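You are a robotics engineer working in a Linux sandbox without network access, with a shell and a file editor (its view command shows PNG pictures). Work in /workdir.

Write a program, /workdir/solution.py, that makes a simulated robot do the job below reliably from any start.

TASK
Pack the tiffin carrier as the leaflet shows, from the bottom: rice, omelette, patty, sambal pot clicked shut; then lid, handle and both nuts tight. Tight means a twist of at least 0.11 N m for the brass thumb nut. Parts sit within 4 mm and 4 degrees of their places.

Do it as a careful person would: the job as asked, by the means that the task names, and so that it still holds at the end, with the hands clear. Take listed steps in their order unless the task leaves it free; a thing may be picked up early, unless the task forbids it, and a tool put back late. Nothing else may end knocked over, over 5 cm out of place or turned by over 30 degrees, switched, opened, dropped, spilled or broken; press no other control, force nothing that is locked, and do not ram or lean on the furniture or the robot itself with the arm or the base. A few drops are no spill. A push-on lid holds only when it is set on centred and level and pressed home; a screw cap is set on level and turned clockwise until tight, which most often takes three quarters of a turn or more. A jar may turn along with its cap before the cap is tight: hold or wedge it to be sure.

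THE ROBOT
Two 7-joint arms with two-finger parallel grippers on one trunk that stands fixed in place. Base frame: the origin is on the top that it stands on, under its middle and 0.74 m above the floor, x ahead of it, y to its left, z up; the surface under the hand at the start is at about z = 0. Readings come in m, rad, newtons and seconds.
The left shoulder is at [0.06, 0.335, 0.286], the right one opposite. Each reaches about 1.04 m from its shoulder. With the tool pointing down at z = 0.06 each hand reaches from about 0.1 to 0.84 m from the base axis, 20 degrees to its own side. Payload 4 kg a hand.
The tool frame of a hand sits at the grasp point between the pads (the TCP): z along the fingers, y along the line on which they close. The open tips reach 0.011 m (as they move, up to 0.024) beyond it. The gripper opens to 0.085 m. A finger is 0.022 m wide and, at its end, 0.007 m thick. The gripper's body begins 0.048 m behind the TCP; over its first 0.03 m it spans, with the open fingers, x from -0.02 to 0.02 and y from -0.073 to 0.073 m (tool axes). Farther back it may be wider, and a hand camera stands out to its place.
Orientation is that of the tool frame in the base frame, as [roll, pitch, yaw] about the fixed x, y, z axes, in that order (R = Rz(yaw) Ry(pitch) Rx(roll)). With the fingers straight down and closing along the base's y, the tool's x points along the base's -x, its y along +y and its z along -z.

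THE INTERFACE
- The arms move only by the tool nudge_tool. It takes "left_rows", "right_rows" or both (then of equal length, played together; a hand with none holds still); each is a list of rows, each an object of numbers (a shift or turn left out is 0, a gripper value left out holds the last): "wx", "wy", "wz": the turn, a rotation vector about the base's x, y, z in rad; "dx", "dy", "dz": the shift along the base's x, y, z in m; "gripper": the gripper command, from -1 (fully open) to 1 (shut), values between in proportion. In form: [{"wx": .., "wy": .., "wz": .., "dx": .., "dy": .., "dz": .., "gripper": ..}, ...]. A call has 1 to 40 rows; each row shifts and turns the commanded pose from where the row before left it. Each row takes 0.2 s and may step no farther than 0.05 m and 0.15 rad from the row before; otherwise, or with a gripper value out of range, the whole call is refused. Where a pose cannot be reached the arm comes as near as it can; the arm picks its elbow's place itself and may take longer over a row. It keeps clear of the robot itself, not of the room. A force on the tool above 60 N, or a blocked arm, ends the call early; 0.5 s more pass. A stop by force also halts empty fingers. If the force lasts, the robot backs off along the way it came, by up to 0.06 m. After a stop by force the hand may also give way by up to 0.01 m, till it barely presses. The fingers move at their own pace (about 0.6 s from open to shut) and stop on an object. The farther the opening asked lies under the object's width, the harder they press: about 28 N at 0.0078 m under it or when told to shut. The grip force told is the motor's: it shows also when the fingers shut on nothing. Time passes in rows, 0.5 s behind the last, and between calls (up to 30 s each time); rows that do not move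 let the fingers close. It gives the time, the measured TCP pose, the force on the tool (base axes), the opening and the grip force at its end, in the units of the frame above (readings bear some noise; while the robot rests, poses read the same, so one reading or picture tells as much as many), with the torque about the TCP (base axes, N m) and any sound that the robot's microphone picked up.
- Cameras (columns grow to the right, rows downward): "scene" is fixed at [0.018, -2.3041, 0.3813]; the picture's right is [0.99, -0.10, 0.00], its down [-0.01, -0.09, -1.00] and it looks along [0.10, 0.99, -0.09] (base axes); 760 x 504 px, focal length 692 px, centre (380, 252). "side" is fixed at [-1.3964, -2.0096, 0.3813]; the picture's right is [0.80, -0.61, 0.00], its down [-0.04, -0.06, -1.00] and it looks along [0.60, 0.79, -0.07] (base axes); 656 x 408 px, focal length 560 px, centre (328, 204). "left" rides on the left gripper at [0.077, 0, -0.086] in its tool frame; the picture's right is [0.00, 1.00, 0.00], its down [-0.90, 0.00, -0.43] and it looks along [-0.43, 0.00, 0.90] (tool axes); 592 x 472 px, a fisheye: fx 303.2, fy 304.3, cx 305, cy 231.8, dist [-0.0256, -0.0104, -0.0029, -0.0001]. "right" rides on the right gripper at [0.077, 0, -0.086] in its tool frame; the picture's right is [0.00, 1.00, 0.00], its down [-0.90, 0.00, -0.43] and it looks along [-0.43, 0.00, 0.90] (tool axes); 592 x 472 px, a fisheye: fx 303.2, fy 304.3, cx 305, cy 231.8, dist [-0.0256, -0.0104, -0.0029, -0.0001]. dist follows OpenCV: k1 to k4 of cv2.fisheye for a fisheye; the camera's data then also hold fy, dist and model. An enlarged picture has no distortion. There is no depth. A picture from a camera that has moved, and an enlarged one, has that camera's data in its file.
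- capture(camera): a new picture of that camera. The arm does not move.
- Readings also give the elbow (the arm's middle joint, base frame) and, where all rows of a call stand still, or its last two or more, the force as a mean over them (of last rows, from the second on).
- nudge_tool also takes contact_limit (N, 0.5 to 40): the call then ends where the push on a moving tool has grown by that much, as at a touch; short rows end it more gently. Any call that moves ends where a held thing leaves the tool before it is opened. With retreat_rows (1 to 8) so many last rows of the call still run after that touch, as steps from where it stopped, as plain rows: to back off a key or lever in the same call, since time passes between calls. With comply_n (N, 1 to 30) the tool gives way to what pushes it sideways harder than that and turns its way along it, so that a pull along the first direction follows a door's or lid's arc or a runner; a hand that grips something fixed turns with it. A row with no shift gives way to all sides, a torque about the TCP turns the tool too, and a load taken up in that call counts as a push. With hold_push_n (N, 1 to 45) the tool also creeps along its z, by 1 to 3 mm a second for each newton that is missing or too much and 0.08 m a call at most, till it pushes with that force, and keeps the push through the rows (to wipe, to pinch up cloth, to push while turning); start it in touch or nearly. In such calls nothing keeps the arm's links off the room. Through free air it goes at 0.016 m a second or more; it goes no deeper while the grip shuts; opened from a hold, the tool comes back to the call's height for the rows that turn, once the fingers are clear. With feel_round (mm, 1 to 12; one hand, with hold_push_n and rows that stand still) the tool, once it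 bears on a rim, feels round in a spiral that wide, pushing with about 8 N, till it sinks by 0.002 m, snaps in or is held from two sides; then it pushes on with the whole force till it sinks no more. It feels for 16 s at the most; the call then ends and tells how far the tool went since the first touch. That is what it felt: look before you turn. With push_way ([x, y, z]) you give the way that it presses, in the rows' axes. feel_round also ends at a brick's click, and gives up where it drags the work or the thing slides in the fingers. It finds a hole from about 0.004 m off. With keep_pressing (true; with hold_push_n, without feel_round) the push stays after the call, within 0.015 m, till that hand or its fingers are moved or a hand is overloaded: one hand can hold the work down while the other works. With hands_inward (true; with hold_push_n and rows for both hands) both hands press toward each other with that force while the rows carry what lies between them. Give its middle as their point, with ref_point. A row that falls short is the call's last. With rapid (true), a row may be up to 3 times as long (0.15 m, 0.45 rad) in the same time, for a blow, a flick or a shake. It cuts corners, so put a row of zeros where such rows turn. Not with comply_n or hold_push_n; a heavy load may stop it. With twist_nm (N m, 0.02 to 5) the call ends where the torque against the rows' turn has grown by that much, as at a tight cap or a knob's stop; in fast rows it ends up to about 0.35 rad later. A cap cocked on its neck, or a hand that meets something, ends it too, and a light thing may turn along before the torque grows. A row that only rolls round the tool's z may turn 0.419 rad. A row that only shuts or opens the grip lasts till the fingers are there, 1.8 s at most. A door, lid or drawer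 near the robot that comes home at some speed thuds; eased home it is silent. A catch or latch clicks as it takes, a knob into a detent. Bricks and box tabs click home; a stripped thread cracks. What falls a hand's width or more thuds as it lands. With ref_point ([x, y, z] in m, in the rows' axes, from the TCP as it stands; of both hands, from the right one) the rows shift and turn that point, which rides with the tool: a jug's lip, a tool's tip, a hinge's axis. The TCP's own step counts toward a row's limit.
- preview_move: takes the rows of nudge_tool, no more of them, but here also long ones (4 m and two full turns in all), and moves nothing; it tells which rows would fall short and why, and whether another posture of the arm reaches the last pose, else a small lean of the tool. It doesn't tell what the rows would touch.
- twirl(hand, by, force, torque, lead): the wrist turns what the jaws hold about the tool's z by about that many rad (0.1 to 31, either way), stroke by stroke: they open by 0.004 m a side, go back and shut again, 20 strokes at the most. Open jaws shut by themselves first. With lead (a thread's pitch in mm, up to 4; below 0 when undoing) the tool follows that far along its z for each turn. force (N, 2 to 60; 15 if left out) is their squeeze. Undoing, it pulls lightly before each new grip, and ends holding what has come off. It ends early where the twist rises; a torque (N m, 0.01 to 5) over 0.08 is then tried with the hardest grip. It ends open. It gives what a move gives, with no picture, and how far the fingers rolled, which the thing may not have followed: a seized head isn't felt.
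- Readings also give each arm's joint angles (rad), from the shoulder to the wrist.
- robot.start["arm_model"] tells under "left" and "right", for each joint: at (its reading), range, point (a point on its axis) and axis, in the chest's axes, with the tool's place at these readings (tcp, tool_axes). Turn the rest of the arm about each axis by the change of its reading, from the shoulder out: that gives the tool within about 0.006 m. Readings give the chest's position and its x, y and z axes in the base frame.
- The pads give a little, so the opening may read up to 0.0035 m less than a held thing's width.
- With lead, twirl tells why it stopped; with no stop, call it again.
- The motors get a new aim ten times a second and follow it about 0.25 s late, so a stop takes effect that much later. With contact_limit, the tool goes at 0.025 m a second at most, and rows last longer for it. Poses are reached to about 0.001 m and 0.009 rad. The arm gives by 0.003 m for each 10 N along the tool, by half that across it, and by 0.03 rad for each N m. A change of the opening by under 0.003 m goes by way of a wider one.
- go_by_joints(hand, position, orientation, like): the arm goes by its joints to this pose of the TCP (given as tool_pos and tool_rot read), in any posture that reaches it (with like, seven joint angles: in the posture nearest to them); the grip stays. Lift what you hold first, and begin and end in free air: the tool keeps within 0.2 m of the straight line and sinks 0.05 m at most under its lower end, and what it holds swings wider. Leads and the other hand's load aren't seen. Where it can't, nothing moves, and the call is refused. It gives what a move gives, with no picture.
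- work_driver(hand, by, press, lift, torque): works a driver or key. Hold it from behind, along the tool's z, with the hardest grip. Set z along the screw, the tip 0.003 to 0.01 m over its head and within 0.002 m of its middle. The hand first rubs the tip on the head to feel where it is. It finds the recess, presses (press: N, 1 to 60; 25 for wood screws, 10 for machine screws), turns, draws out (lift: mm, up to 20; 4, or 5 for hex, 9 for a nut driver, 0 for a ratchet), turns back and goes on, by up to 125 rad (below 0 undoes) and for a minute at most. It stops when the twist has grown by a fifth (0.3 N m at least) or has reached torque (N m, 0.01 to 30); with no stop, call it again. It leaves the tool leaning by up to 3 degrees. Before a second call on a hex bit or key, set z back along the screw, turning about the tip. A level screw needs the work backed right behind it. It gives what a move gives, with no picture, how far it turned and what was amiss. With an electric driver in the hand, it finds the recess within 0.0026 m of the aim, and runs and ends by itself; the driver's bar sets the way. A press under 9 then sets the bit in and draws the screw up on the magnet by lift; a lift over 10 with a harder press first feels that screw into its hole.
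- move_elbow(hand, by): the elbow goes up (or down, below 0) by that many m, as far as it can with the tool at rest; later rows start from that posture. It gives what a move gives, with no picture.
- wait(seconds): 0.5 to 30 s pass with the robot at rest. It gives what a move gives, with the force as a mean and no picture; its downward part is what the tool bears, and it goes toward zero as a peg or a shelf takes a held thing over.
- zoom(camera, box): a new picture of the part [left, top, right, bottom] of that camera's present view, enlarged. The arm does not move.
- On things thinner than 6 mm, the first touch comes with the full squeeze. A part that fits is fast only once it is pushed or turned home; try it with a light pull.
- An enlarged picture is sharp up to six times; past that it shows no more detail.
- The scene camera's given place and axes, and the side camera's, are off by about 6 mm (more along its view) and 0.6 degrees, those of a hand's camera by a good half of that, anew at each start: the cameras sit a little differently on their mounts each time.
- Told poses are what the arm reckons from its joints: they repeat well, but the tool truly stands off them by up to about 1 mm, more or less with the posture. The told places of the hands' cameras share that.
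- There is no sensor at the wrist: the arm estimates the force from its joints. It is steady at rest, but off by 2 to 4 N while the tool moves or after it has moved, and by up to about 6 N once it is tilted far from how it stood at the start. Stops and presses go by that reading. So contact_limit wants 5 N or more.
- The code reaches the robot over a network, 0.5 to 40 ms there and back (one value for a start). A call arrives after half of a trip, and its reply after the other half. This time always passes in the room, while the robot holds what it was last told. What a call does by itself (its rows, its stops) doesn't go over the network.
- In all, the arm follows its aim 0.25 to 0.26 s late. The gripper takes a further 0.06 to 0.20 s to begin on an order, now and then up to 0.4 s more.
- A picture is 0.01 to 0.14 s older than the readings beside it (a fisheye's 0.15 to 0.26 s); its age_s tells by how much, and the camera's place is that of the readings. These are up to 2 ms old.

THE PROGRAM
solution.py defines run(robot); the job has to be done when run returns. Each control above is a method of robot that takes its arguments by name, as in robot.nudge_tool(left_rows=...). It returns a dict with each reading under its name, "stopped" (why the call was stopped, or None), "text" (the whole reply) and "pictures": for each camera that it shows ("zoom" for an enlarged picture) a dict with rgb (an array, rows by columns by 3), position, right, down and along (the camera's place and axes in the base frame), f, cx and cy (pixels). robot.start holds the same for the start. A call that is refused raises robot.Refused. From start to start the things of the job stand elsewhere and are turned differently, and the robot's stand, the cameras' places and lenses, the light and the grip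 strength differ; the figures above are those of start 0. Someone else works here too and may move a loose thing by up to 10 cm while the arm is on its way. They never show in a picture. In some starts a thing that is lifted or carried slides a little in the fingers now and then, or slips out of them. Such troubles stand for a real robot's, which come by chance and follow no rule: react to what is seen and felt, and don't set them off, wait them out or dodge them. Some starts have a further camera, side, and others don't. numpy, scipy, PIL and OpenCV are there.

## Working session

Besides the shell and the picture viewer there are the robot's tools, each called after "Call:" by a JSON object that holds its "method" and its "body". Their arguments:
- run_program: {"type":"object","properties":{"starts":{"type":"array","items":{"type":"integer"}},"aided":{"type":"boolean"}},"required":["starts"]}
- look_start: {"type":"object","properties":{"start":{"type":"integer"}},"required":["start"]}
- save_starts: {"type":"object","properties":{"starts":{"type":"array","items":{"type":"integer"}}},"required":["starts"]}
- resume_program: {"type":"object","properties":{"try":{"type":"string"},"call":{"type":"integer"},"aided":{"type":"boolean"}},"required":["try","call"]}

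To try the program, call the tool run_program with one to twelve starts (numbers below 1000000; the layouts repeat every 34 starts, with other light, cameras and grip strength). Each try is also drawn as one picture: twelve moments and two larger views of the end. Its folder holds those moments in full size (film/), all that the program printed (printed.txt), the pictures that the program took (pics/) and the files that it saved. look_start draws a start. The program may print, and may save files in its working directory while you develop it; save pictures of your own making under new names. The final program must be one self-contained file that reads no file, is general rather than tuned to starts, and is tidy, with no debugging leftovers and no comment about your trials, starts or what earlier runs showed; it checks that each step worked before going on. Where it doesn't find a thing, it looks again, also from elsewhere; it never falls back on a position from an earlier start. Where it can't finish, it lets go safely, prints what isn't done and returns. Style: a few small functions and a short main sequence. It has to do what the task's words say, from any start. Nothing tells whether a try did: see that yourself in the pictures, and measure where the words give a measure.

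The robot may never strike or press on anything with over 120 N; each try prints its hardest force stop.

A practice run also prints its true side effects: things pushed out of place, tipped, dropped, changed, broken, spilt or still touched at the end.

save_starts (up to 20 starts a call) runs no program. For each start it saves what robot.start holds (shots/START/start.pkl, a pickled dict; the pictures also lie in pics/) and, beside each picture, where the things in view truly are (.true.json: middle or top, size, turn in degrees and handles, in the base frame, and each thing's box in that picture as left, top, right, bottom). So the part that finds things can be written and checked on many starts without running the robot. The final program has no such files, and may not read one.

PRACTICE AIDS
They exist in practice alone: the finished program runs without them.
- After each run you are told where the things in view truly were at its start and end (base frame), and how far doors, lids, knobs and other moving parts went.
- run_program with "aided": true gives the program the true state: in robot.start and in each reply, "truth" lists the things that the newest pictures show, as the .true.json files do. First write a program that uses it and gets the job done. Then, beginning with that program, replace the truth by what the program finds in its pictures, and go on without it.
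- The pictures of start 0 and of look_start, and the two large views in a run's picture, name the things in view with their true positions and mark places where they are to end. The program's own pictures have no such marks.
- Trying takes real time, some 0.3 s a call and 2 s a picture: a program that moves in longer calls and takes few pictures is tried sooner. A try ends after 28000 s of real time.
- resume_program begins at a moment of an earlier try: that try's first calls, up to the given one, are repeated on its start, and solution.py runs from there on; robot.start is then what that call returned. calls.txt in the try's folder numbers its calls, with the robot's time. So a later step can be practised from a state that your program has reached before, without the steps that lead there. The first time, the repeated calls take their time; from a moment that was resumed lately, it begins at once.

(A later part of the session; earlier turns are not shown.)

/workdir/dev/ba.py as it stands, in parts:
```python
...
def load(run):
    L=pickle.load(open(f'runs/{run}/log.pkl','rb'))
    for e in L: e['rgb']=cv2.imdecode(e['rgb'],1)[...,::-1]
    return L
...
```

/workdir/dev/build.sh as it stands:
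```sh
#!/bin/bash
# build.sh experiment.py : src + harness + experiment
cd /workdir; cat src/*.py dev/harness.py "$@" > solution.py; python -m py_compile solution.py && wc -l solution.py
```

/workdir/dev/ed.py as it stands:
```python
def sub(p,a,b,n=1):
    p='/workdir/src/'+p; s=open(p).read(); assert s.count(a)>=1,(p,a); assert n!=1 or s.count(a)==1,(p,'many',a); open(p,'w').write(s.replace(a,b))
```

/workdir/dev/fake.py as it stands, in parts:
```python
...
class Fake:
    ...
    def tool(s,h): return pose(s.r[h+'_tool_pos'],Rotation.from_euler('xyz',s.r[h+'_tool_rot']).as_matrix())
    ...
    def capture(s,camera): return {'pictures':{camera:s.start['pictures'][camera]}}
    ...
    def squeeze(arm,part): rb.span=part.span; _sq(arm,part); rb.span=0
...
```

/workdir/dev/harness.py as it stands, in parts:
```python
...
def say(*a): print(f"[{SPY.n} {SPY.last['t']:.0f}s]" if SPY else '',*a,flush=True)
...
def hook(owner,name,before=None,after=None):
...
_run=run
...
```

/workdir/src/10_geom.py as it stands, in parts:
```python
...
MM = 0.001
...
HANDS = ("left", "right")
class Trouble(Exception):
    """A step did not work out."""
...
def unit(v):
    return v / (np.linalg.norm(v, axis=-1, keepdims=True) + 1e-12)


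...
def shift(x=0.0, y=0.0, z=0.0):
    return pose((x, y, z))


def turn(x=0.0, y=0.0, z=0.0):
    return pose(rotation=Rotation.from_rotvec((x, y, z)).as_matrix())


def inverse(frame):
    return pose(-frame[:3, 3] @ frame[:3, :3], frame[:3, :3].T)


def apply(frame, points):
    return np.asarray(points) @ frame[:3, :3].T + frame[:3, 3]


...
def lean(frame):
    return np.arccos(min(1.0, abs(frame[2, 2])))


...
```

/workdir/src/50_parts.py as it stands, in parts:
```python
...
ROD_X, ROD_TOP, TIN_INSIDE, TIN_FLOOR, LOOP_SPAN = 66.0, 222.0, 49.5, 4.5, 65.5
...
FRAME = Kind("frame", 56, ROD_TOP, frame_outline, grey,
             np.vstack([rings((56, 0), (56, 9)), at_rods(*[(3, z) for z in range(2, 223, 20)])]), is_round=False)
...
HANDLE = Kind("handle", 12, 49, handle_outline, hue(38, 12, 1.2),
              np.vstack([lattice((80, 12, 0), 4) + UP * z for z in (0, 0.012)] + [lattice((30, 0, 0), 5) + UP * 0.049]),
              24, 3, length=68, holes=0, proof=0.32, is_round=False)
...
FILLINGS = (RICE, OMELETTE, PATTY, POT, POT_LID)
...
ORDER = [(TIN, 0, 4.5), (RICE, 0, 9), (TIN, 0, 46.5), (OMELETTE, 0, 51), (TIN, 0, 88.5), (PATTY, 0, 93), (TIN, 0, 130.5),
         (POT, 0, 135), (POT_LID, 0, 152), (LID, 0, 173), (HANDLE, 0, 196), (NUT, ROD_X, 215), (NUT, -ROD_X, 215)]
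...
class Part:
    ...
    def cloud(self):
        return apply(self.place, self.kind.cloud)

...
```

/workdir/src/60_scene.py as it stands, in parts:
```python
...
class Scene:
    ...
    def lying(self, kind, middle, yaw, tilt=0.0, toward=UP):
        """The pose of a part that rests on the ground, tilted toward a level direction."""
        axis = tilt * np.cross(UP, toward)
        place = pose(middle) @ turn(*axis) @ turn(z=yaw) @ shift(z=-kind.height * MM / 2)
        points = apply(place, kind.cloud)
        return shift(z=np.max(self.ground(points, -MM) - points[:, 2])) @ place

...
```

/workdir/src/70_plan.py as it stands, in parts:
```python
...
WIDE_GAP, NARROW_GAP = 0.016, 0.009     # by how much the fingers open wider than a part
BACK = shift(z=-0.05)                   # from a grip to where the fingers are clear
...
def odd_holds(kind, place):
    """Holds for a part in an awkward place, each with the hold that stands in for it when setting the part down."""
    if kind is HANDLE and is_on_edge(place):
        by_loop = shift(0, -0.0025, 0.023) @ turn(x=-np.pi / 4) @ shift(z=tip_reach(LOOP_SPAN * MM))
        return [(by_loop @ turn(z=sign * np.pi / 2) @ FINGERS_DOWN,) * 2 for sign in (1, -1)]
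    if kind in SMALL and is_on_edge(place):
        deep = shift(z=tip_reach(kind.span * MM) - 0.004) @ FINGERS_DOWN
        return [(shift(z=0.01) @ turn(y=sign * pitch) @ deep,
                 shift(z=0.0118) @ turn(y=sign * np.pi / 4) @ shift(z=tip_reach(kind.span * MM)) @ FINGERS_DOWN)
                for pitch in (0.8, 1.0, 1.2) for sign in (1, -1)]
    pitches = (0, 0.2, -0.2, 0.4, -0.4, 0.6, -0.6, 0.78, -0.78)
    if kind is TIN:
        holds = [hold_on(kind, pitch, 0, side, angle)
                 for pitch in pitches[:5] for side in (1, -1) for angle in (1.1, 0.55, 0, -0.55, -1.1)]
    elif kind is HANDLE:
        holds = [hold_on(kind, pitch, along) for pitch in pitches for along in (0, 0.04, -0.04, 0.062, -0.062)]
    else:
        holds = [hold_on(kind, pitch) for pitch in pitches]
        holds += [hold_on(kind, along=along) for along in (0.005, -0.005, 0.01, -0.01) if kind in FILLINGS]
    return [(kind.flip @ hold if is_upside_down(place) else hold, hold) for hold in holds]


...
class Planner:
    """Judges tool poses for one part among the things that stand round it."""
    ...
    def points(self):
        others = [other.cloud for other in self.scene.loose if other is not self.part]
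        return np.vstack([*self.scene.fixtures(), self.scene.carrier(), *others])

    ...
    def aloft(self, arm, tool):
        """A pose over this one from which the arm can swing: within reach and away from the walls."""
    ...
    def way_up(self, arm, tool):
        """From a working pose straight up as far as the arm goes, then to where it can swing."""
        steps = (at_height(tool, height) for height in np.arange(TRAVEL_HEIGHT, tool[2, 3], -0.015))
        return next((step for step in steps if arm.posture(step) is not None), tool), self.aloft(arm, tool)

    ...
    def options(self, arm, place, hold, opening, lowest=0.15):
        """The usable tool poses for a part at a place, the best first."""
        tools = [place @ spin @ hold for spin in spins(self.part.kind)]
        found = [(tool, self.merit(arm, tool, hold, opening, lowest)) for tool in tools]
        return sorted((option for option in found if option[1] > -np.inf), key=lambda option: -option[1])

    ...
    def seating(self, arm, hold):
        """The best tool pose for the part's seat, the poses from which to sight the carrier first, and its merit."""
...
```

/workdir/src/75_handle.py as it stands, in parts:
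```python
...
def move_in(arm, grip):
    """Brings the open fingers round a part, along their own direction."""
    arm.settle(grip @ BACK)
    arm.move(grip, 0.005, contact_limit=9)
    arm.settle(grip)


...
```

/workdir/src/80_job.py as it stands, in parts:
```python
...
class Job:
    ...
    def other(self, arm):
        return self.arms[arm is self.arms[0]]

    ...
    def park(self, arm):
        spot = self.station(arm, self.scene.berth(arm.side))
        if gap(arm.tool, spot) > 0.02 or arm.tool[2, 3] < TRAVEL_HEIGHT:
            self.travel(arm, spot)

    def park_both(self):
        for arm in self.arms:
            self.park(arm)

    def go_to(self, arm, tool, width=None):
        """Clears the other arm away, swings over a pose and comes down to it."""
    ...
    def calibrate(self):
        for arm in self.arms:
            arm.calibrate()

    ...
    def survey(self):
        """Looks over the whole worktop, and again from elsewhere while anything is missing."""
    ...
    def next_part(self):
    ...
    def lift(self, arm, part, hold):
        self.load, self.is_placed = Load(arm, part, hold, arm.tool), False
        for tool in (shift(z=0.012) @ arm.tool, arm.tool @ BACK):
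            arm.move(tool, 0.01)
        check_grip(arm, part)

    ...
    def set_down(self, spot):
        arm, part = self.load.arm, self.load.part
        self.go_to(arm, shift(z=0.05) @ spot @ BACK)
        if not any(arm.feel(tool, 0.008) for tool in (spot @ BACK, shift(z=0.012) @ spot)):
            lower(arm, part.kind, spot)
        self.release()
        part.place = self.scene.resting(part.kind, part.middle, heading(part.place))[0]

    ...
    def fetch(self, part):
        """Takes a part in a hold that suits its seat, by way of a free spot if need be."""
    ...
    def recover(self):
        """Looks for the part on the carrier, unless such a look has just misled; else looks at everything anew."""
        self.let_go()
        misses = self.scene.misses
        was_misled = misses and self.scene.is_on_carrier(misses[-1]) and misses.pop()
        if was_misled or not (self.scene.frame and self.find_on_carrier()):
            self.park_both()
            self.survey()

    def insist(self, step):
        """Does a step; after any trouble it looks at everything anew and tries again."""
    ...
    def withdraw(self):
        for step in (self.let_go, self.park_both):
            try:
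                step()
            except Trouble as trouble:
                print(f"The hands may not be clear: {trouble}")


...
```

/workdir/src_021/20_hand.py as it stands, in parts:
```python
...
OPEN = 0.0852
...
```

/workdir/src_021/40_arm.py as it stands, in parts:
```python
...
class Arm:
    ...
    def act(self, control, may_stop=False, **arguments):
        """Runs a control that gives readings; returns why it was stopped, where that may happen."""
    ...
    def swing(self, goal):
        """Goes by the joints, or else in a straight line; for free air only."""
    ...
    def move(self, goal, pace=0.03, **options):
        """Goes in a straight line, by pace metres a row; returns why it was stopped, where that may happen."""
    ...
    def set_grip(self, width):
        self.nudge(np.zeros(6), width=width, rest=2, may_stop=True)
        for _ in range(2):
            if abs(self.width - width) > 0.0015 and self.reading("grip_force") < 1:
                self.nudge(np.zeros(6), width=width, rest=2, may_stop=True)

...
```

```bash
cd /workdir; grep -l -i "resum\|arm_model" dev/ex*.py; grep -n "arm_model" -B3 -A12 $(grep -l "arm_model" dev/ex*.py | tail -1) | head -60; grep -n "" runs/022_start10/out.txt | sed -n '/872 /,+8p' | cut -c1-150; sed -n 868,880p runs/022_start10/calls.txt | cut -c1-150; grep seated runs/022_start10/out.txt
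```

```text
dev/ex3.py
1-class Kin:
2-    def __init__(s,robot,h):
3:        m=robot.start['arm_model'][h]; s.at=np.array(m['at']); s.lim=np.array(m['range'])
4-        s.pt=np.array(m['point'])+robot.start['chest position']; s.ax=unit(np.array(m['axis']))
5-        s.tool=pose(np.array(m['tcp'])+robot.start['chest position'],Rotation.from_matrix(np.array(m['tool_axes']).T).as_matrix())
6-    def fk(s,q):
7-        T=np.eye(4); P=[];A=[]
8-        for R,p,a in zip(Rotation.from_rotvec(s.ax*(q-s.at)[:,None]).as_matrix(),s.pt,s.ax):
9-            P.append(apply(T,p)); A.append(T[:3,:3]@a); T=T@pose(p-R@p,R)
10-        return T@s.tool,np.array(P),np.array(A)
11-    def ik(s,G):
12-        w=apply(G,(0,0,-.31))-s.pt[1]
13-        q=np.array([np.arctan2(w[1],w[0])*s.ax[0,2],.4,0,1.7,0,1.04,0])
14-        q[6]=-difference(G,s.fk(q)[0])[5]*np.sign(s.ax[6]@s.tool[:3,2])
15-        free=[0,1,3,4,5,6]
218:[872 1481s]   ! nudge_tool thud, thud 
219:[872 1481s] DROP handle u 0.99 [259.2 -69.5 329.7]
220:Trouble: dropped on purpose
221:[892 1507s] survey 3 board [337.42 -90.15  -0.  ] frame [311.02 -74.3    1.1 ]
222:[892 1507s] PACK handle
223:[892 1507s]  plan handle right lean 0 
224:[898 1524s]   MISSING locate ['0.22'] [253.85  60.49   8.  ]
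225:Trouble: the handle is not where it was
226:[933 1578s] survey 3 board [337.   -90.41   0.03] frame [311.02 -74.3    1.1 ]
868 1474.5 s nudge_tool
869 1476.6 s nudge_tool
870 1477.3 s nudge_tool
871 1479.1 s go_by_joints
872 1480.6 s nudge_tool
873 1481.6 s wait
874 1482.7 s wait
875 1484.0 s nudge_tool
876 1486.1 s go_by_joints
877 1488.2 s go_by_joints
878 1490.3 s go_by_joints
879 1491.8 s go_by_joints
880 1492.8 s wait
[110 184s]  seated [   0.07   -0.7     4.5     0.25   -0.03 -179.78]
[169 288s]  seated [  0.7   -1.21   9.    -0.18  -0.07 119.67]
[242 407s]  seated [  -0.37   -0.47   46.5     0.25   -0.03 -179.88]
[345 572s]  seated [ -0.19  -0.88  51.    -0.18  -0.07 120.07]
[389 643s]  seated [  0.22   0.45  88.5   -0.25   0.03 179.64]
[505 828s]  seated [  -0.17    0.13   93.      0.18   -0.09 -140.2 ]
[587 956s]  seated [   0.05   -1.56  130.5     0.25   -0.03 -179.81]
[676 1124s]  seated [  0.31  -1.97 135.    -0.18  -0.07 120.09]
[747 1246s]  seated [   0.76   -1.81  152.      0.18   -0.1  -139.75]
[817 1368s]  seated [  0.16  -0.29 173.    -0.18  -0.07 120.51]
```

```bash
cd /workdir; python - <<'E'
import pickle,numpy as np
st=pickle.load(open('shots/10/start.pkl','rb'))
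am={h:{k:np.array(v).tolist() for k,v in m.items()} for h,m in st['arm_model'].items()}
open('dev/ex17.py','w').write('\nAM='+repr(am)+'''
FORCE=[False]; _span=Part.span
Part.span=property(lambda s:LOOP_SPAN*MM if FORCE[0] else _span.fget(s))
def resumed(robot,board,frame,stage):
    global find_board
    st=dict(robot.start); st.setdefault('arm_model',AM); st['pictures']={h:robot.capture(camera=h)['pictures'][h] for h in HANDS}; robot.start=st
    find_board=lambda v:shift(board[0]*MM,board[1]*MM)@turn(z=np.radians(board[2]))
    job=Job(robot); sc=job.scene; sc.frame=Part(FRAME,shift(frame[0]*MM,frame[1]*MM,.008)@turn(z=np.radians(frame[2])))
    sc.stack=[Part(k,shift(x*MM,0,z*MM)) for k,x,z in ORDER[:stage]]
    for arm in job.arms: arm.set_grip(OPEN)
    job.calibrate(); job.survey(); return job
def main(robot):
    rng=np.random.default_rng(5); job=resumed(robot,(337.4,-90.15,0),(311.02,-74.3,1.1),10); sc=job.scene
    def take(): job.fetch(job.next_part()); say('GOT IT')
    for trial in range(5):
        job.insist(take); part=job.load.part; job.set_down(job.load.origin)
        holds=[h for h,_ in odd_holds(HANDLE,turn(x=np.pi/2))]; FORCE[0]=True; pl=Planner(sc,part); found=None
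        picks=[(arm,h,t) for arm in job.arms for h in holds for t,m in pl.picks(arm,h)]
        for _ in range(400):
            arm,h,t=picks[rng.integers(len(picks))]; xy=apply(sc.board,(rng.uniform(-.14,.14),rng.uniform(-.42,.42),0))
            flat=sc.lying(HANDLE,xy,rng.uniform(0,7)); place=flat@shift(0,.006,.012)@turn(x=np.pi/2)
            if lean(flat)>.01 or cdist(Part(HANDLE,place).cloud[:,:2],pl.points[:,:2]).min()<.01: continue
            if found:=pl.options(arm,place,h,WIDE_GAP): break
        job.go_to(arm,t@BACK,part.span+WIDE_GAP); move_in(arm,t); squeeze(arm,part); job.lift(arm,part,h); job.set_down(found[0][0]); FORCE[0]=False
        say('DROP handle'); job.park_both(); job.survey()
    job.insist(job.pack_next); job.withdraw()
''')
E
dev/build.sh dev/ex17.py
```

```text
1778 solution.py
```

Call:
{"method": "resume_program", "body": {"try": "022_start10", "call": 874, "aided": true}}

```text
start 10: the program ran to its end; ended at 1988 s after 267 calls; force stops 0; side effects: tf handle was dropped, not set down; tf lid was dropped, not set down; tf tin was dropped, not set down; tf tin was dropped, not set down; picture: runs/024_start10/film.png
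truly, at the start (base frame, m): tiffin frame middle [0.313, -0.075, 0.119], turned -179.0 degrees; enamel tin middle [0.169, 0.135, 0.03], turned 169.0 degrees; enamel tin middle [0.413, 0.112, 0.031], turned -90.0 degrees; enamel tin middle [0.258, -0.255, 0.031], turned 91.0 degrees; enamel tin middle [0.413, -0.288, 0.031], turned -90.0 degrees; rice mound middle [0.149, 0.262, 0.016], turned -114.0 degrees; spring onion omelette middle [0.247, 0.345, 0.017], turned 36.0 degrees; potato patty middle [0.18, -0.466, 0.019], turned 23.0 degrees; sambal pot middle [0.123, -0.206, 0.012], turned -67.0 degrees; enamel lid middle [0.481, 0.337, 0.02], turned 119.0 degrees; carrying handle middle [0.463, -0.114, 0.032], turned -72.0 degrees; sambal pot lid middle [0.331, -0.543, 0.012], turned -123.0 degrees; brass thumb nut middle [0.282, -0.384, 0.016], turned 9.0 degrees; brass thumb nut middle [0.485, -0.512, 0.016], turned 139.0 degrees; tiffin leaflet middle [0.623, -0.081, 0.133], turned -92.0 degrees; beige prep board middle [0.338, -0.088, 0.004], turned -90.0 degrees
truly, at the end (base frame, m): tiffin frame middle [0.313, -0.075, 0.119], turned -179.0 degrees; enamel tin middle [0.313, -0.075, 0.036], turned -179.0 degrees; enamel tin middle [0.313, -0.074, 0.078], turned 1.0 degrees; enamel tin middle [0.314, -0.075, 0.12], turned 1.0 degrees; enamel tin middle [0.313, -0.076, 0.162], turned 2.0 degrees; rice mound middle [0.313, -0.075, 0.032], turned -14.0 degrees; spring onion omelette middle [0.313, -0.075, 0.067], turned -42.0 degrees; potato patty middle [0.313, -0.075, 0.111], turned 94.0 degrees; sambal pot middle [0.313, -0.077, 0.155], turned -156.0 degrees; enamel lid middle [0.314, -0.075, 0.192], turned 113.0 degrees; carrying handle middle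 [0.291, 0.169, 0.02], turned -102.0 degrees; sambal pot lid middle [0.313, -0.077, 0.166], turned -81.0 degrees; brass thumb nut middle [0.282, -0.384, 0.016], turned 9.0 degrees; brass thumb nut middle [0.485, -0.512, 0.016], turned 139.0 degrees; beige prep board middle [0.338, -0.088, 0.004], turned -90.0 degrees; tiffin leaflet middle [0.623, -0.081, 0.133], turned -92.0 degrees
Traceback (most recent call last):
  File "solution.py", line 417, in act
    raise Trouble(self.readings["stopped"])
<run_path>.Trouble: stopped in row 6 (right hand): the held thing left the tool; the commanded pose is now the measured one
real 870 s, robot 1988 s, calls 267, cpu 39, seated 0 ['there is no way to take hold of the handle']
```

```bash
cd /workdir; cut -c1-220 runs/024_start10/out.txt | head -90
```

```text
[28 1514s] survey 3 board [338.37 -90.36   0.14] frame [311.02 -74.3    1.1 ]
[28 1514s]  plan handle right lean 0 
[34 1531s]   locate handle 0.45 at [257.94  63.59  20.15] tilt 93.8 | err [2.39 2.14] foot 8 tilt 90 dyaw -0.3 moved 4.0
Trouble: there is no way to take hold of the handle
[41 1542s]   MISSING locate ['0.15'] [312.1  -70.12 203.96]
[41 1542s]  on carrier? False 0.15
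[75 1596s] survey 3 board [338.03 -89.58   0.14] frame [311.02 -74.3    1.1 ]
[75 1596s]  plan handle left lean 0 
[82 1615s]   locate handle 0.48 at [254.22  59.42  20.67] tilt 93.7 | err [-1.34 -2.06] foot 8 tilt 90 dyaw -0.1 moved 2.2
[82 1615s]  plan handle right lean 49 relay
[93 1641s]   locate handle 0.60 at [256.17  61.    20.25] tilt 95.7 | err [ 0.54 -0.76] foot 8 tilt 90 dyaw 0.5 moved 25.5
[99 1650s]   squeeze w 64.4 g 20.9
[101 1652s]  set down [264.66 123.08  43.61]
[108 1671s]   lower 1.8 F [0.6, 0.8, 2.3] off [-0.36  0.32] stop
[110 1674s]  plan handle left lean 0 
[119 1694s]   locate handle 0.59 at [255.58 131.94   7.93] tilt 1.0 | err [-0.03  1.15] foot 8 tilt 0 dyaw 0.1 moved 2.0
[123 1701s]   squeeze w 24.2 g 21.1
[125 1704s] GOT IT
[125 1704s]  set down [256.6 132.   35. ]
[131 1717s]   lower -0.2 F [1.7, 2.1, 1.3] off [ 0.  -0.6] stop
[143 1743s]   squeeze w 64.4 g 21.2
[145 1745s]  set down [199.05  79.37  30.11]
[152 1764s]   lower -1.6 F [1.8, 3.1, 1.4] off [-0.85  0.53] stop
[154 1767s] DROP handle
[188 1819s] survey 3 board [338.01 -84.62   0.24] frame [311.02 -74.3    1.1 ]
[188 1819s]  plan handle left lean 0 
[195 1838s]   locate handle 0.51 at [233.08  70.25  20.21] tilt 90.2 | err [-0.59  0.57] foot 8 tilt 90 dyaw 0.1 moved 2.4
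[195 1838s]  plan handle right lean 45 relay
[205 1863s]   locate handle 0.53 at [234.91  70.21  17.99] tilt 87.2 | err [1.35 0.81] foot 8 tilt 90 dyaw -0.6 moved 26.3
[212 1874s]   squeeze w 64.4 g 21.2
[214 1876s]  set down [264.23 127.88  43.61]
[222 1895s]   lower -0.8 F [2.0, -0.5, 2.8] off [ 0.77 -0.08] stop
[224 1898s]  plan handle left lean 0 
[233 1919s]   locate handle 0.62 at [256.9  135.02   7.94] tilt 1.0 | err [-0.81  0.34] foot 8 tilt 0 dyaw -0.5 moved 1.0
[240 1929s]   squeeze w 24.2 g 20.4
[242 1931s] GOT IT
[242 1931s]  set down [257.4 135.   35.2]
[248 1945s]   lower -0.1 F [0.7, 0.8, 2.3] off [ 1.  -0.4] stop
[262 1972s]   squeeze w 64.4 g 21.2
[264 1974s]  set down [331.31 159.74  30.11]
[267 1988s]   ! nudge_tool thud stopped in row 6 (right hand): the held thing left the tool; the commanded pose is now the measured one
Traceback (most recent call last):
  File "solution.py", line 1747, in run
    try: globals().get('main',_run)(SPY)
         ~~~~~~~~~~~~~~~~~~~~~~~~~~^^^^^
  File "solution.py", line 1776, in main
    job.go_to(arm,t@BACK,part.span+WIDE_GAP); move_in(arm,t); squeeze(arm,part); job.lift(arm,part,h); job.set_down(found[0][0]); FORCE[0]=False
                                                                                                       ~~~~~~~~~~~~^^^^^^^^^^^^^
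  File "solution.py", line 1709, in g
    try: r=f(*a,**k)
           ~^^^^^^^^
  File "solution.py", line 1477, in set_down
    self.go_to(arm, shift(z=0.05) @ spot @ BACK)
    ~~~~~~~~~~^^^^^^^^^^^^^^^^^^^^^^^^^^^^^^^^^^
  File "solution.py", line 1393, in go_to
    arm.move(raised, 0.012)
    ~~~~~~~~^^^^^^^^^^^^^^^
  File "solution.py", line 464, in move
    stop = self.nudge(step, int(min(np.ceil(rows), 38)), **options)
  File "solution.py", line 455, in nudge
    return self.act("nudge_tool", **{f"{self.hand}_rows": [row] * count + [{"dx": 0.0}] * rest}, **options)
           ~~~~~~~~^^^^^^^^^^^^^^^^^^^^^^^^^^^^^^^^^^^^^^^^^^^^^^^^^^^^^^^^^^^^^^^^^^^^^^^^^^^^^^^^^^^^^^^^
  File "solution.py", line 1709, in g
    try: r=f(*a,**k)
           ~^^^^^^^^
  File "solution.py", line 417, in act
    raise Trouble(self.readings["stopped"])
<run_path>.Trouble: stopped in row 6 (right hand): the held thing left the tool; the commanded pose is now the measured one
```

```bash
cd /workdir; sed -i 's/by_loop = shift(0, -0.0025, 0.023)/by_loop = shift(0, -0.001, 0.0235)/' src/70_plan.py; diff -r src_021 src | head -330
```

```text
diff -r src_021/10_geom.py src/10_geom.py
71a72,75
> def is_on_edge(frame):
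>     return lean(frame) > 1.0
> 
> 
diff -r src_021/50_parts.py src/50_parts.py
5c5
< ROD_X, ROD_TOP, TIN_INSIDE, TIN_FLOOR = 66.0, 222.0, 49.5, 4.5
---
> ROD_X, ROD_TOP, TIN_INSIDE, TIN_FLOOR, LOOP_SPAN = 66.0, 222.0, 49.5, 4.5, 65.5
51a52,57
>         if abs(eye[1]) > 1.5 * eye[2]:
>             y = np.copysign(11.85, eye[1])
>             rows += [line((-76, y, 6 + side * 5.7), (76, y, 6 + side * 5.7), 20),
>                      line((side * 79.75, y, 2), (side * 79.75, y, 10), 8),
>                      tube(line((side * 30, 0, 18), (side * 30, 0, 36), 6, bulge=2.9))]
>             continue
149c155
<     return places + [place @ kind.flip for place in places if kind in TWO_FACED and lean(place) < 1]
---
>     return places + [place @ kind.flip for place in places if kind in TWO_FACED and not is_on_edge(place)]
167d172
<     has_fallen: bool = False
179a185,189
> 
>     @property
>     def span(self):
>         """The width between the pads in m; a handle that lies on its side is taken by its loop."""
>         return (LOOP_SPAN if self.kind is HANDLE and is_on_edge(self.place) else self.kind.span) * MM
diff -r src_021/60_scene.py src/60_scene.py
123a124,126
>     def is_in_top_tin(self, filling):
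>         return gap(filling.place, self.seat) < (TIN_INSIDE - filling.kind.radius) * MM
> 
131a135,142
>     def note(self, parts):
>         """Takes over the parts found on the worktop; one that is within a tin lies on its floor."""
>         self.frame = next((part for part in parts if part.kind is FRAME), self.frame)
>         self.loose = [part for part in parts if part.kind is not FRAME]
>         for part in self.loose:
>             if tin := self.tin_round(part):
>                 part.place = tin.place @ shift(*apply(inverse(tin.place), part.middle)[:2], TIN_FLOOR * MM)
> 
183,184d193
<         if tin := self.tin_round(part):
<             places.append(tin.place @ shift(*apply(inverse(tin.place), part.middle)[:2], TIN_FLOOR * MM))
188,190d196
<         if kind in SMALL and is_loose:
<             places += [self.lying(kind, part.middle, 0, tilt, turn(z=angle)[:3, 0])
<                        for tilt in (0.4, 0.85, np.pi / 2) for angle in np.arange(18) * np.pi / 9]
192a199,210
> 
>     def leanings(self, part):
>         """The ways in which a part may lean on something, or stand on its edge, near the place where it was seen."""
>         kind, yaw = part.kind, heading(part.place)
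>         if self.is_hemmed_in(part) and (kind in SMALL or part.place[2, 3] > 0.03):
>             return []
>         places = [self.lying(kind, part.middle, yaw, tilt, turn(z=angle)[:3, 0]) for angle in np.arange(18) * np.pi / 9
>                   for tilt in ((0.4, 0.85, np.pi / 2) if kind in SMALL else (0.17, 0.35))]
>         if kind is HANDLE:
>             places += [self.lying(kind, part.middle, yaw) @ shift(along, side * 0.006, 0.012) @ turn(x=side * np.pi / 2)
>                        for side in (1, -1) for along in (-0.012, 0, 0.012)]
>         return either_way_up(kind, places)
diff -r src_021/70_plan.py src/70_plan.py
25c25,28
<     if kind in SMALL and lean(place) > 1.0:
---
>     if kind is HANDLE and is_on_edge(place):
>         by_loop = shift(0, -0.001, 0.0235) @ turn(x=-np.pi / 4) @ shift(z=tip_reach(LOOP_SPAN * MM))
>         return [(by_loop @ turn(z=sign * np.pi / 2) @ FINGERS_DOWN,) * 2 for sign in (1, -1)]
>     if kind in SMALL and is_on_edge(place):
125c128
<         kind, hand = self.part.kind, hand_boxes(self.part.kind.span * MM + opening)
---
>         kind, hand = self.part.kind, hand_boxes(self.part.span + opening)
166a170,174
>     def placers(self, arms):
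>         """The arms and holds that bring the part to its seat, each with its merit."""
>         return [(arm, hold, found[2]) for arm in arms for hold in plain_holds(self.part.kind)
>                 if (found := self.seating(arm, hold))]
> 
191,192c199
<         kind = self.part.kind
<         placers = [(arm, hold, found[2]) for arm in arms for hold in plain_holds(kind) if (found := self.seating(arm, hold))]
---
>         kind, placers = self.part.kind, self.placers(arms)
diff -r src_021/75_handle.py src/75_handle.py
23c23
< def locate(arm, kind, guesses, span=9, screens=()):
---
> def locate(arm, kind, guesses, leanings=(), span=9, screens=()):
28,30c28,29
<     def attempt(low, high, give):
<         group = [guess for guess in guesses if low < guess[2, 2] <= high]
<         slack = (3, 3, 2, 8, 8, 0) if give else (3, 3, 0.7, 1.5, 1.5, 0 if kind.is_round else 4)
---
>     def attempt(group, give):
>         slack = (3, 3, *((2, 8, 8) if give else (0.7, 1.5, 1.5)), 0 if kind.is_round else 4)
33c32,33
<     found, overturned, tipped = attempt(0.93, 2, kind is NUT), attempt(-2, -0.93, kind is NUT), attempt(-0.93, 0.93, True)
---
>     found, overturned = (attempt([guess for guess in guesses if sign * guess[2, 2] > 0.93], kind is NUT) for sign in (1, -1))
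>     tipped = attempt([guess for guess in guesses if abs(guess[2, 2]) <= 0.93] + list(leanings), True)
52,54c52,54
< def check_grip(arm, kind):
<     if not arm.is_holding or abs(arm.width - kind.span * MM) > (0.006 if kind.is_soft else 0.0025):
<         raise Missing(f"the fingers have no proper hold on the {kind.name}")
---
> def check_grip(arm, part):
>     if not arm.is_holding or abs(arm.width - part.span) > (0.006 if part.kind.is_soft else 0.0025):
>         raise Missing(f"the fingers have no proper hold on the {part.kind.name}")
59,61c59,61
<     place = arm.tool @ inverse(hold)
<     view = close_view(arm, Part(kind, place), 0.008)
<     check_grip(arm, kind)
---
>     part = Part(kind, arm.tool @ inverse(hold))
>     view = close_view(arm, part, 0.008)
>     check_grip(arm, part)
66c66
<     near = fit([view], kind.outline, place, slack, (3, *reaches(kind)))
---
>     near = fit([view], kind.outline, part.place, slack, (3, *reaches(kind)))
81c81
< def squeeze(arm, kind):
---
> def squeeze(arm, part):
83,88c83,89
<     for width in kind.span * MM - np.arange(0.0018, 0.008, 0.0005) if kind.is_soft else ():
<         arm.set_grip(width + 0.0052)
<         arm.set_grip(width)
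<         if arm.reading("grip_force") > 3.0:
<             break
<     if not kind.is_soft:
---
>     if part.kind.is_soft:
>         for width in part.span - np.arange(0.0018, 0.008, 0.0005):
>             arm.set_grip(width + 0.0052)
>             arm.set_grip(width)
>             if arm.reading("grip_force") > 3.0:
>                 break
>     else:
90c91
<     check_grip(arm, kind)
---
>     check_grip(arm, part)
diff -r src_021/80_job.py src/80_job.py
24c24
<         self.lookout = None     # the arm, part and pose of a trip to the carrier that is not yet finished
---
>         self.is_placed = False      # whether a hand has set the next part on its seat
89,90c89
<         scene.loose = [part for part in parts if part.kind is not FRAME]
<         scene.frame = next((part for part in parts if part.kind is FRAME), scene.frame)
---
>         scene.note(parts)
120,121c119,120
<         self.go_to(arm, tool @ BACK, part.kind.span * MM + planner.opening)
<         part.place = locate(arm, part.kind, self.scene.postures(part))
---
>         self.go_to(arm, tool @ BACK, part.span + planner.opening)
>         part.place = locate(arm, part.kind, self.scene.postures(part), self.scene.leanings(part))
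126c125
<         squeeze(arm, part.kind)
---
>         squeeze(arm, part)
130c129
<         self.load = Load(arm, part, hold, arm.tool)
---
>         self.load, self.is_placed = Load(arm, part, hold, arm.tool), False
133c132
<         check_grip(arm, part.kind)
---
>         check_grip(arm, part)
137,138c136,137
<         load.part.place = load.arm.tool @ inverse(load.hold)
<         load.arm.set_grip(load.part.kind.span * MM + NARROW_GAP)
---
>         opening, load.part.place = load.part.span + NARROW_GAP, load.arm.tool @ inverse(load.hold)
>         load.arm.set_grip(opening)
160c159
<         squeeze(taker, kind)
---
>         squeeze(taker, load.part)
187c186
<         tin, self.lookout = self.scene.take_from_stack(), None
---
>         tin = self.scene.take_from_stack()
203d201
<         self.lookout = load.arm, load.part, at_height(tool, sights[0][2, 3])
222a221
>         self.is_placed = True
228c227
<         arm, hold = self.lookout[0], hold_on(NUT)
---
>         arm, hold = min(self.arms, key=lambda arm: gap(arm.tool, nut.place)), hold_on(NUT)
241c240
<             return self.scene.is_on_carrier(part) and any("snap" in arm.sounds for arm in self.arms)
---
>             return self.scene.is_on_carrier(part)
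249c248
<             if self.is_seated(part) and not part.has_fallen:
---
>             if self.is_placed and self.is_seated(part):
253c252
<                 self.lookout = None
---
>                 self.is_placed = False
255d253
<             part.has_fallen = False
259c257
<                 if self.lookout and part.kind in FILLINGS[:-1] and self.scene.is_on_carrier(part):
---
>                 if part.kind in FILLINGS[:-1] and self.scene.is_in_top_tin(part):
275c273,274
<                     self.load.part.has_fallen, self.load = True, None
---
>                     self.scene.loose.remove(self.load.part)
>                     self.load = None
280,282c279,288
<         """Looks whether the part that was on its way there is on the carrier now."""
<         (arm, part, tool), scene = self.lookout, self.scene
<         self.go_to(arm, tool, OPEN)
---
>         """Looks whether the next part has come to lie on the carrier."""
>         scene, kind = self.scene, self.scene.to_pack[0]
>         scene.loose = [other for other in scene.loose if not (other.kind is kind and scene.is_on_carrier(other))]
>         part = Part(kind, scene.seat)
>         planner = Planner(scene, part)
>         if not (placers := planner.placers(self.arms)):
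>             return False
>         arm, hold, _ = min(placers, key=lambda placer: gap(placer[0].tool, part.place))
>         tool, sights, _ = planner.seating(arm, hold)
>         self.go_to(arm, at_height(tool, sights[0][2, 3]), OPEN)
284c290
<             place = locate(arm, part.kind, scene.landings(), 24 if part.kind in FILLINGS else 5)
---
>             part.place = locate(arm, kind, scene.landings(), span=24 if kind in FILLINGS else 5)
287,291c293,294
<         if part.kind in FILLINGS and gap(place, scene.seat) > (TIN_INSIDE - part.kind.radius) * MM:
<             return False
<         part.place = place
<         scene.loose = [other for other in scene.loose if other is not part] + [part]
<         return True
---
>         scene.loose.append(part)
>         return kind not in FILLINGS or scene.is_in_top_tin(part)
298c301
<         if was_misled or not (self.lookout and self.find_on_carrier()):
---
>         if was_misled or not (self.scene.frame and self.find_on_carrier()):
```

```bash
cd /workdir; cat > /tmp/e5.py <<'E'
exec(open('dev/ed.py').read())
sub('80_job.py','''        opening, load.part.place = load.part.span + NARROW_GAP, load.arm.tool @ inverse(load.hold)
        load.arm.set_grip(opening)
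''','''        load.arm.set_grip(load.part.span + NARROW_GAP)
        load.part.place = load.arm.tool @ inverse(load.hold)
''')
sub('80_job.py','''        """Looks for the part on the carrier, unless''','''        """Looks for the next part on the carrier, unless''')
E
python /tmp/e5.py; cat > dev/ex18.py <<'E'

ATTEMPTS=6; hook(Job,"unpack",before=lambda s,f:say("UNPACK"))
STAGES=set(); RNG=None
def _drop(job):
    load=job.load; k=load.part.kind; stage=len(job.scene.stack)
    if stage not in STAGES: return
    STAGES.discard(stage)
    arm=load.arm; pl=Planner(job.scene,load.part); s=pl.seating(arm,load.hold)
    if s is None: return
    job.park(job.other(arm))
    for t in pl.way_up(arm,arm.tool): arm.move(t,.04)
    a=arm.tool; b=pl.way_up(arm,s[1][0])[1]; d=(b-a)[:3,3]; u=RNG.uniform(.8,1) if k in FILLINGS and RNG.random()<.6 else RNG.uniform(0,.7)
    arm.swing(pl.aloft(arm,shift(*d*u)@a))
    v=unit(d)*RNG.uniform(0,.01); row=dict(dx=v[0],dy=v[1],wz=RNG.uniform(-.08,.08))
    arm.act('nudge_tool',may_stop=True,**{arm.hand+'_rows':[row]*2+[dict(row,gripper=max(-1,1-2*(arm.width+.012)/OPEN))]*3})
    say('DROP',k.name,'u %.2f'%u,arm.tool[:3,3]*1e3)
    raise Trouble('dropped on purpose')
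hook(Job,'carry_over',before=_drop)
def main(robot):
    global RNG
    RNG=np.random.default_rng(int(abs(robot.start['left_tool_pos'][0])*1e6+robot.start['pictures']['left']['rgb'].sum())%2**31)
    STAGES.update(RNG.choice([1,3,5,7,8],2,replace=False).tolist()+RNG.choice([0,2,4,6,9,10,10,11]  ,1).tolist())
    _run(robot)
E
dev/build.sh dev/ex18.py
```

```text
1774 solution.py
```

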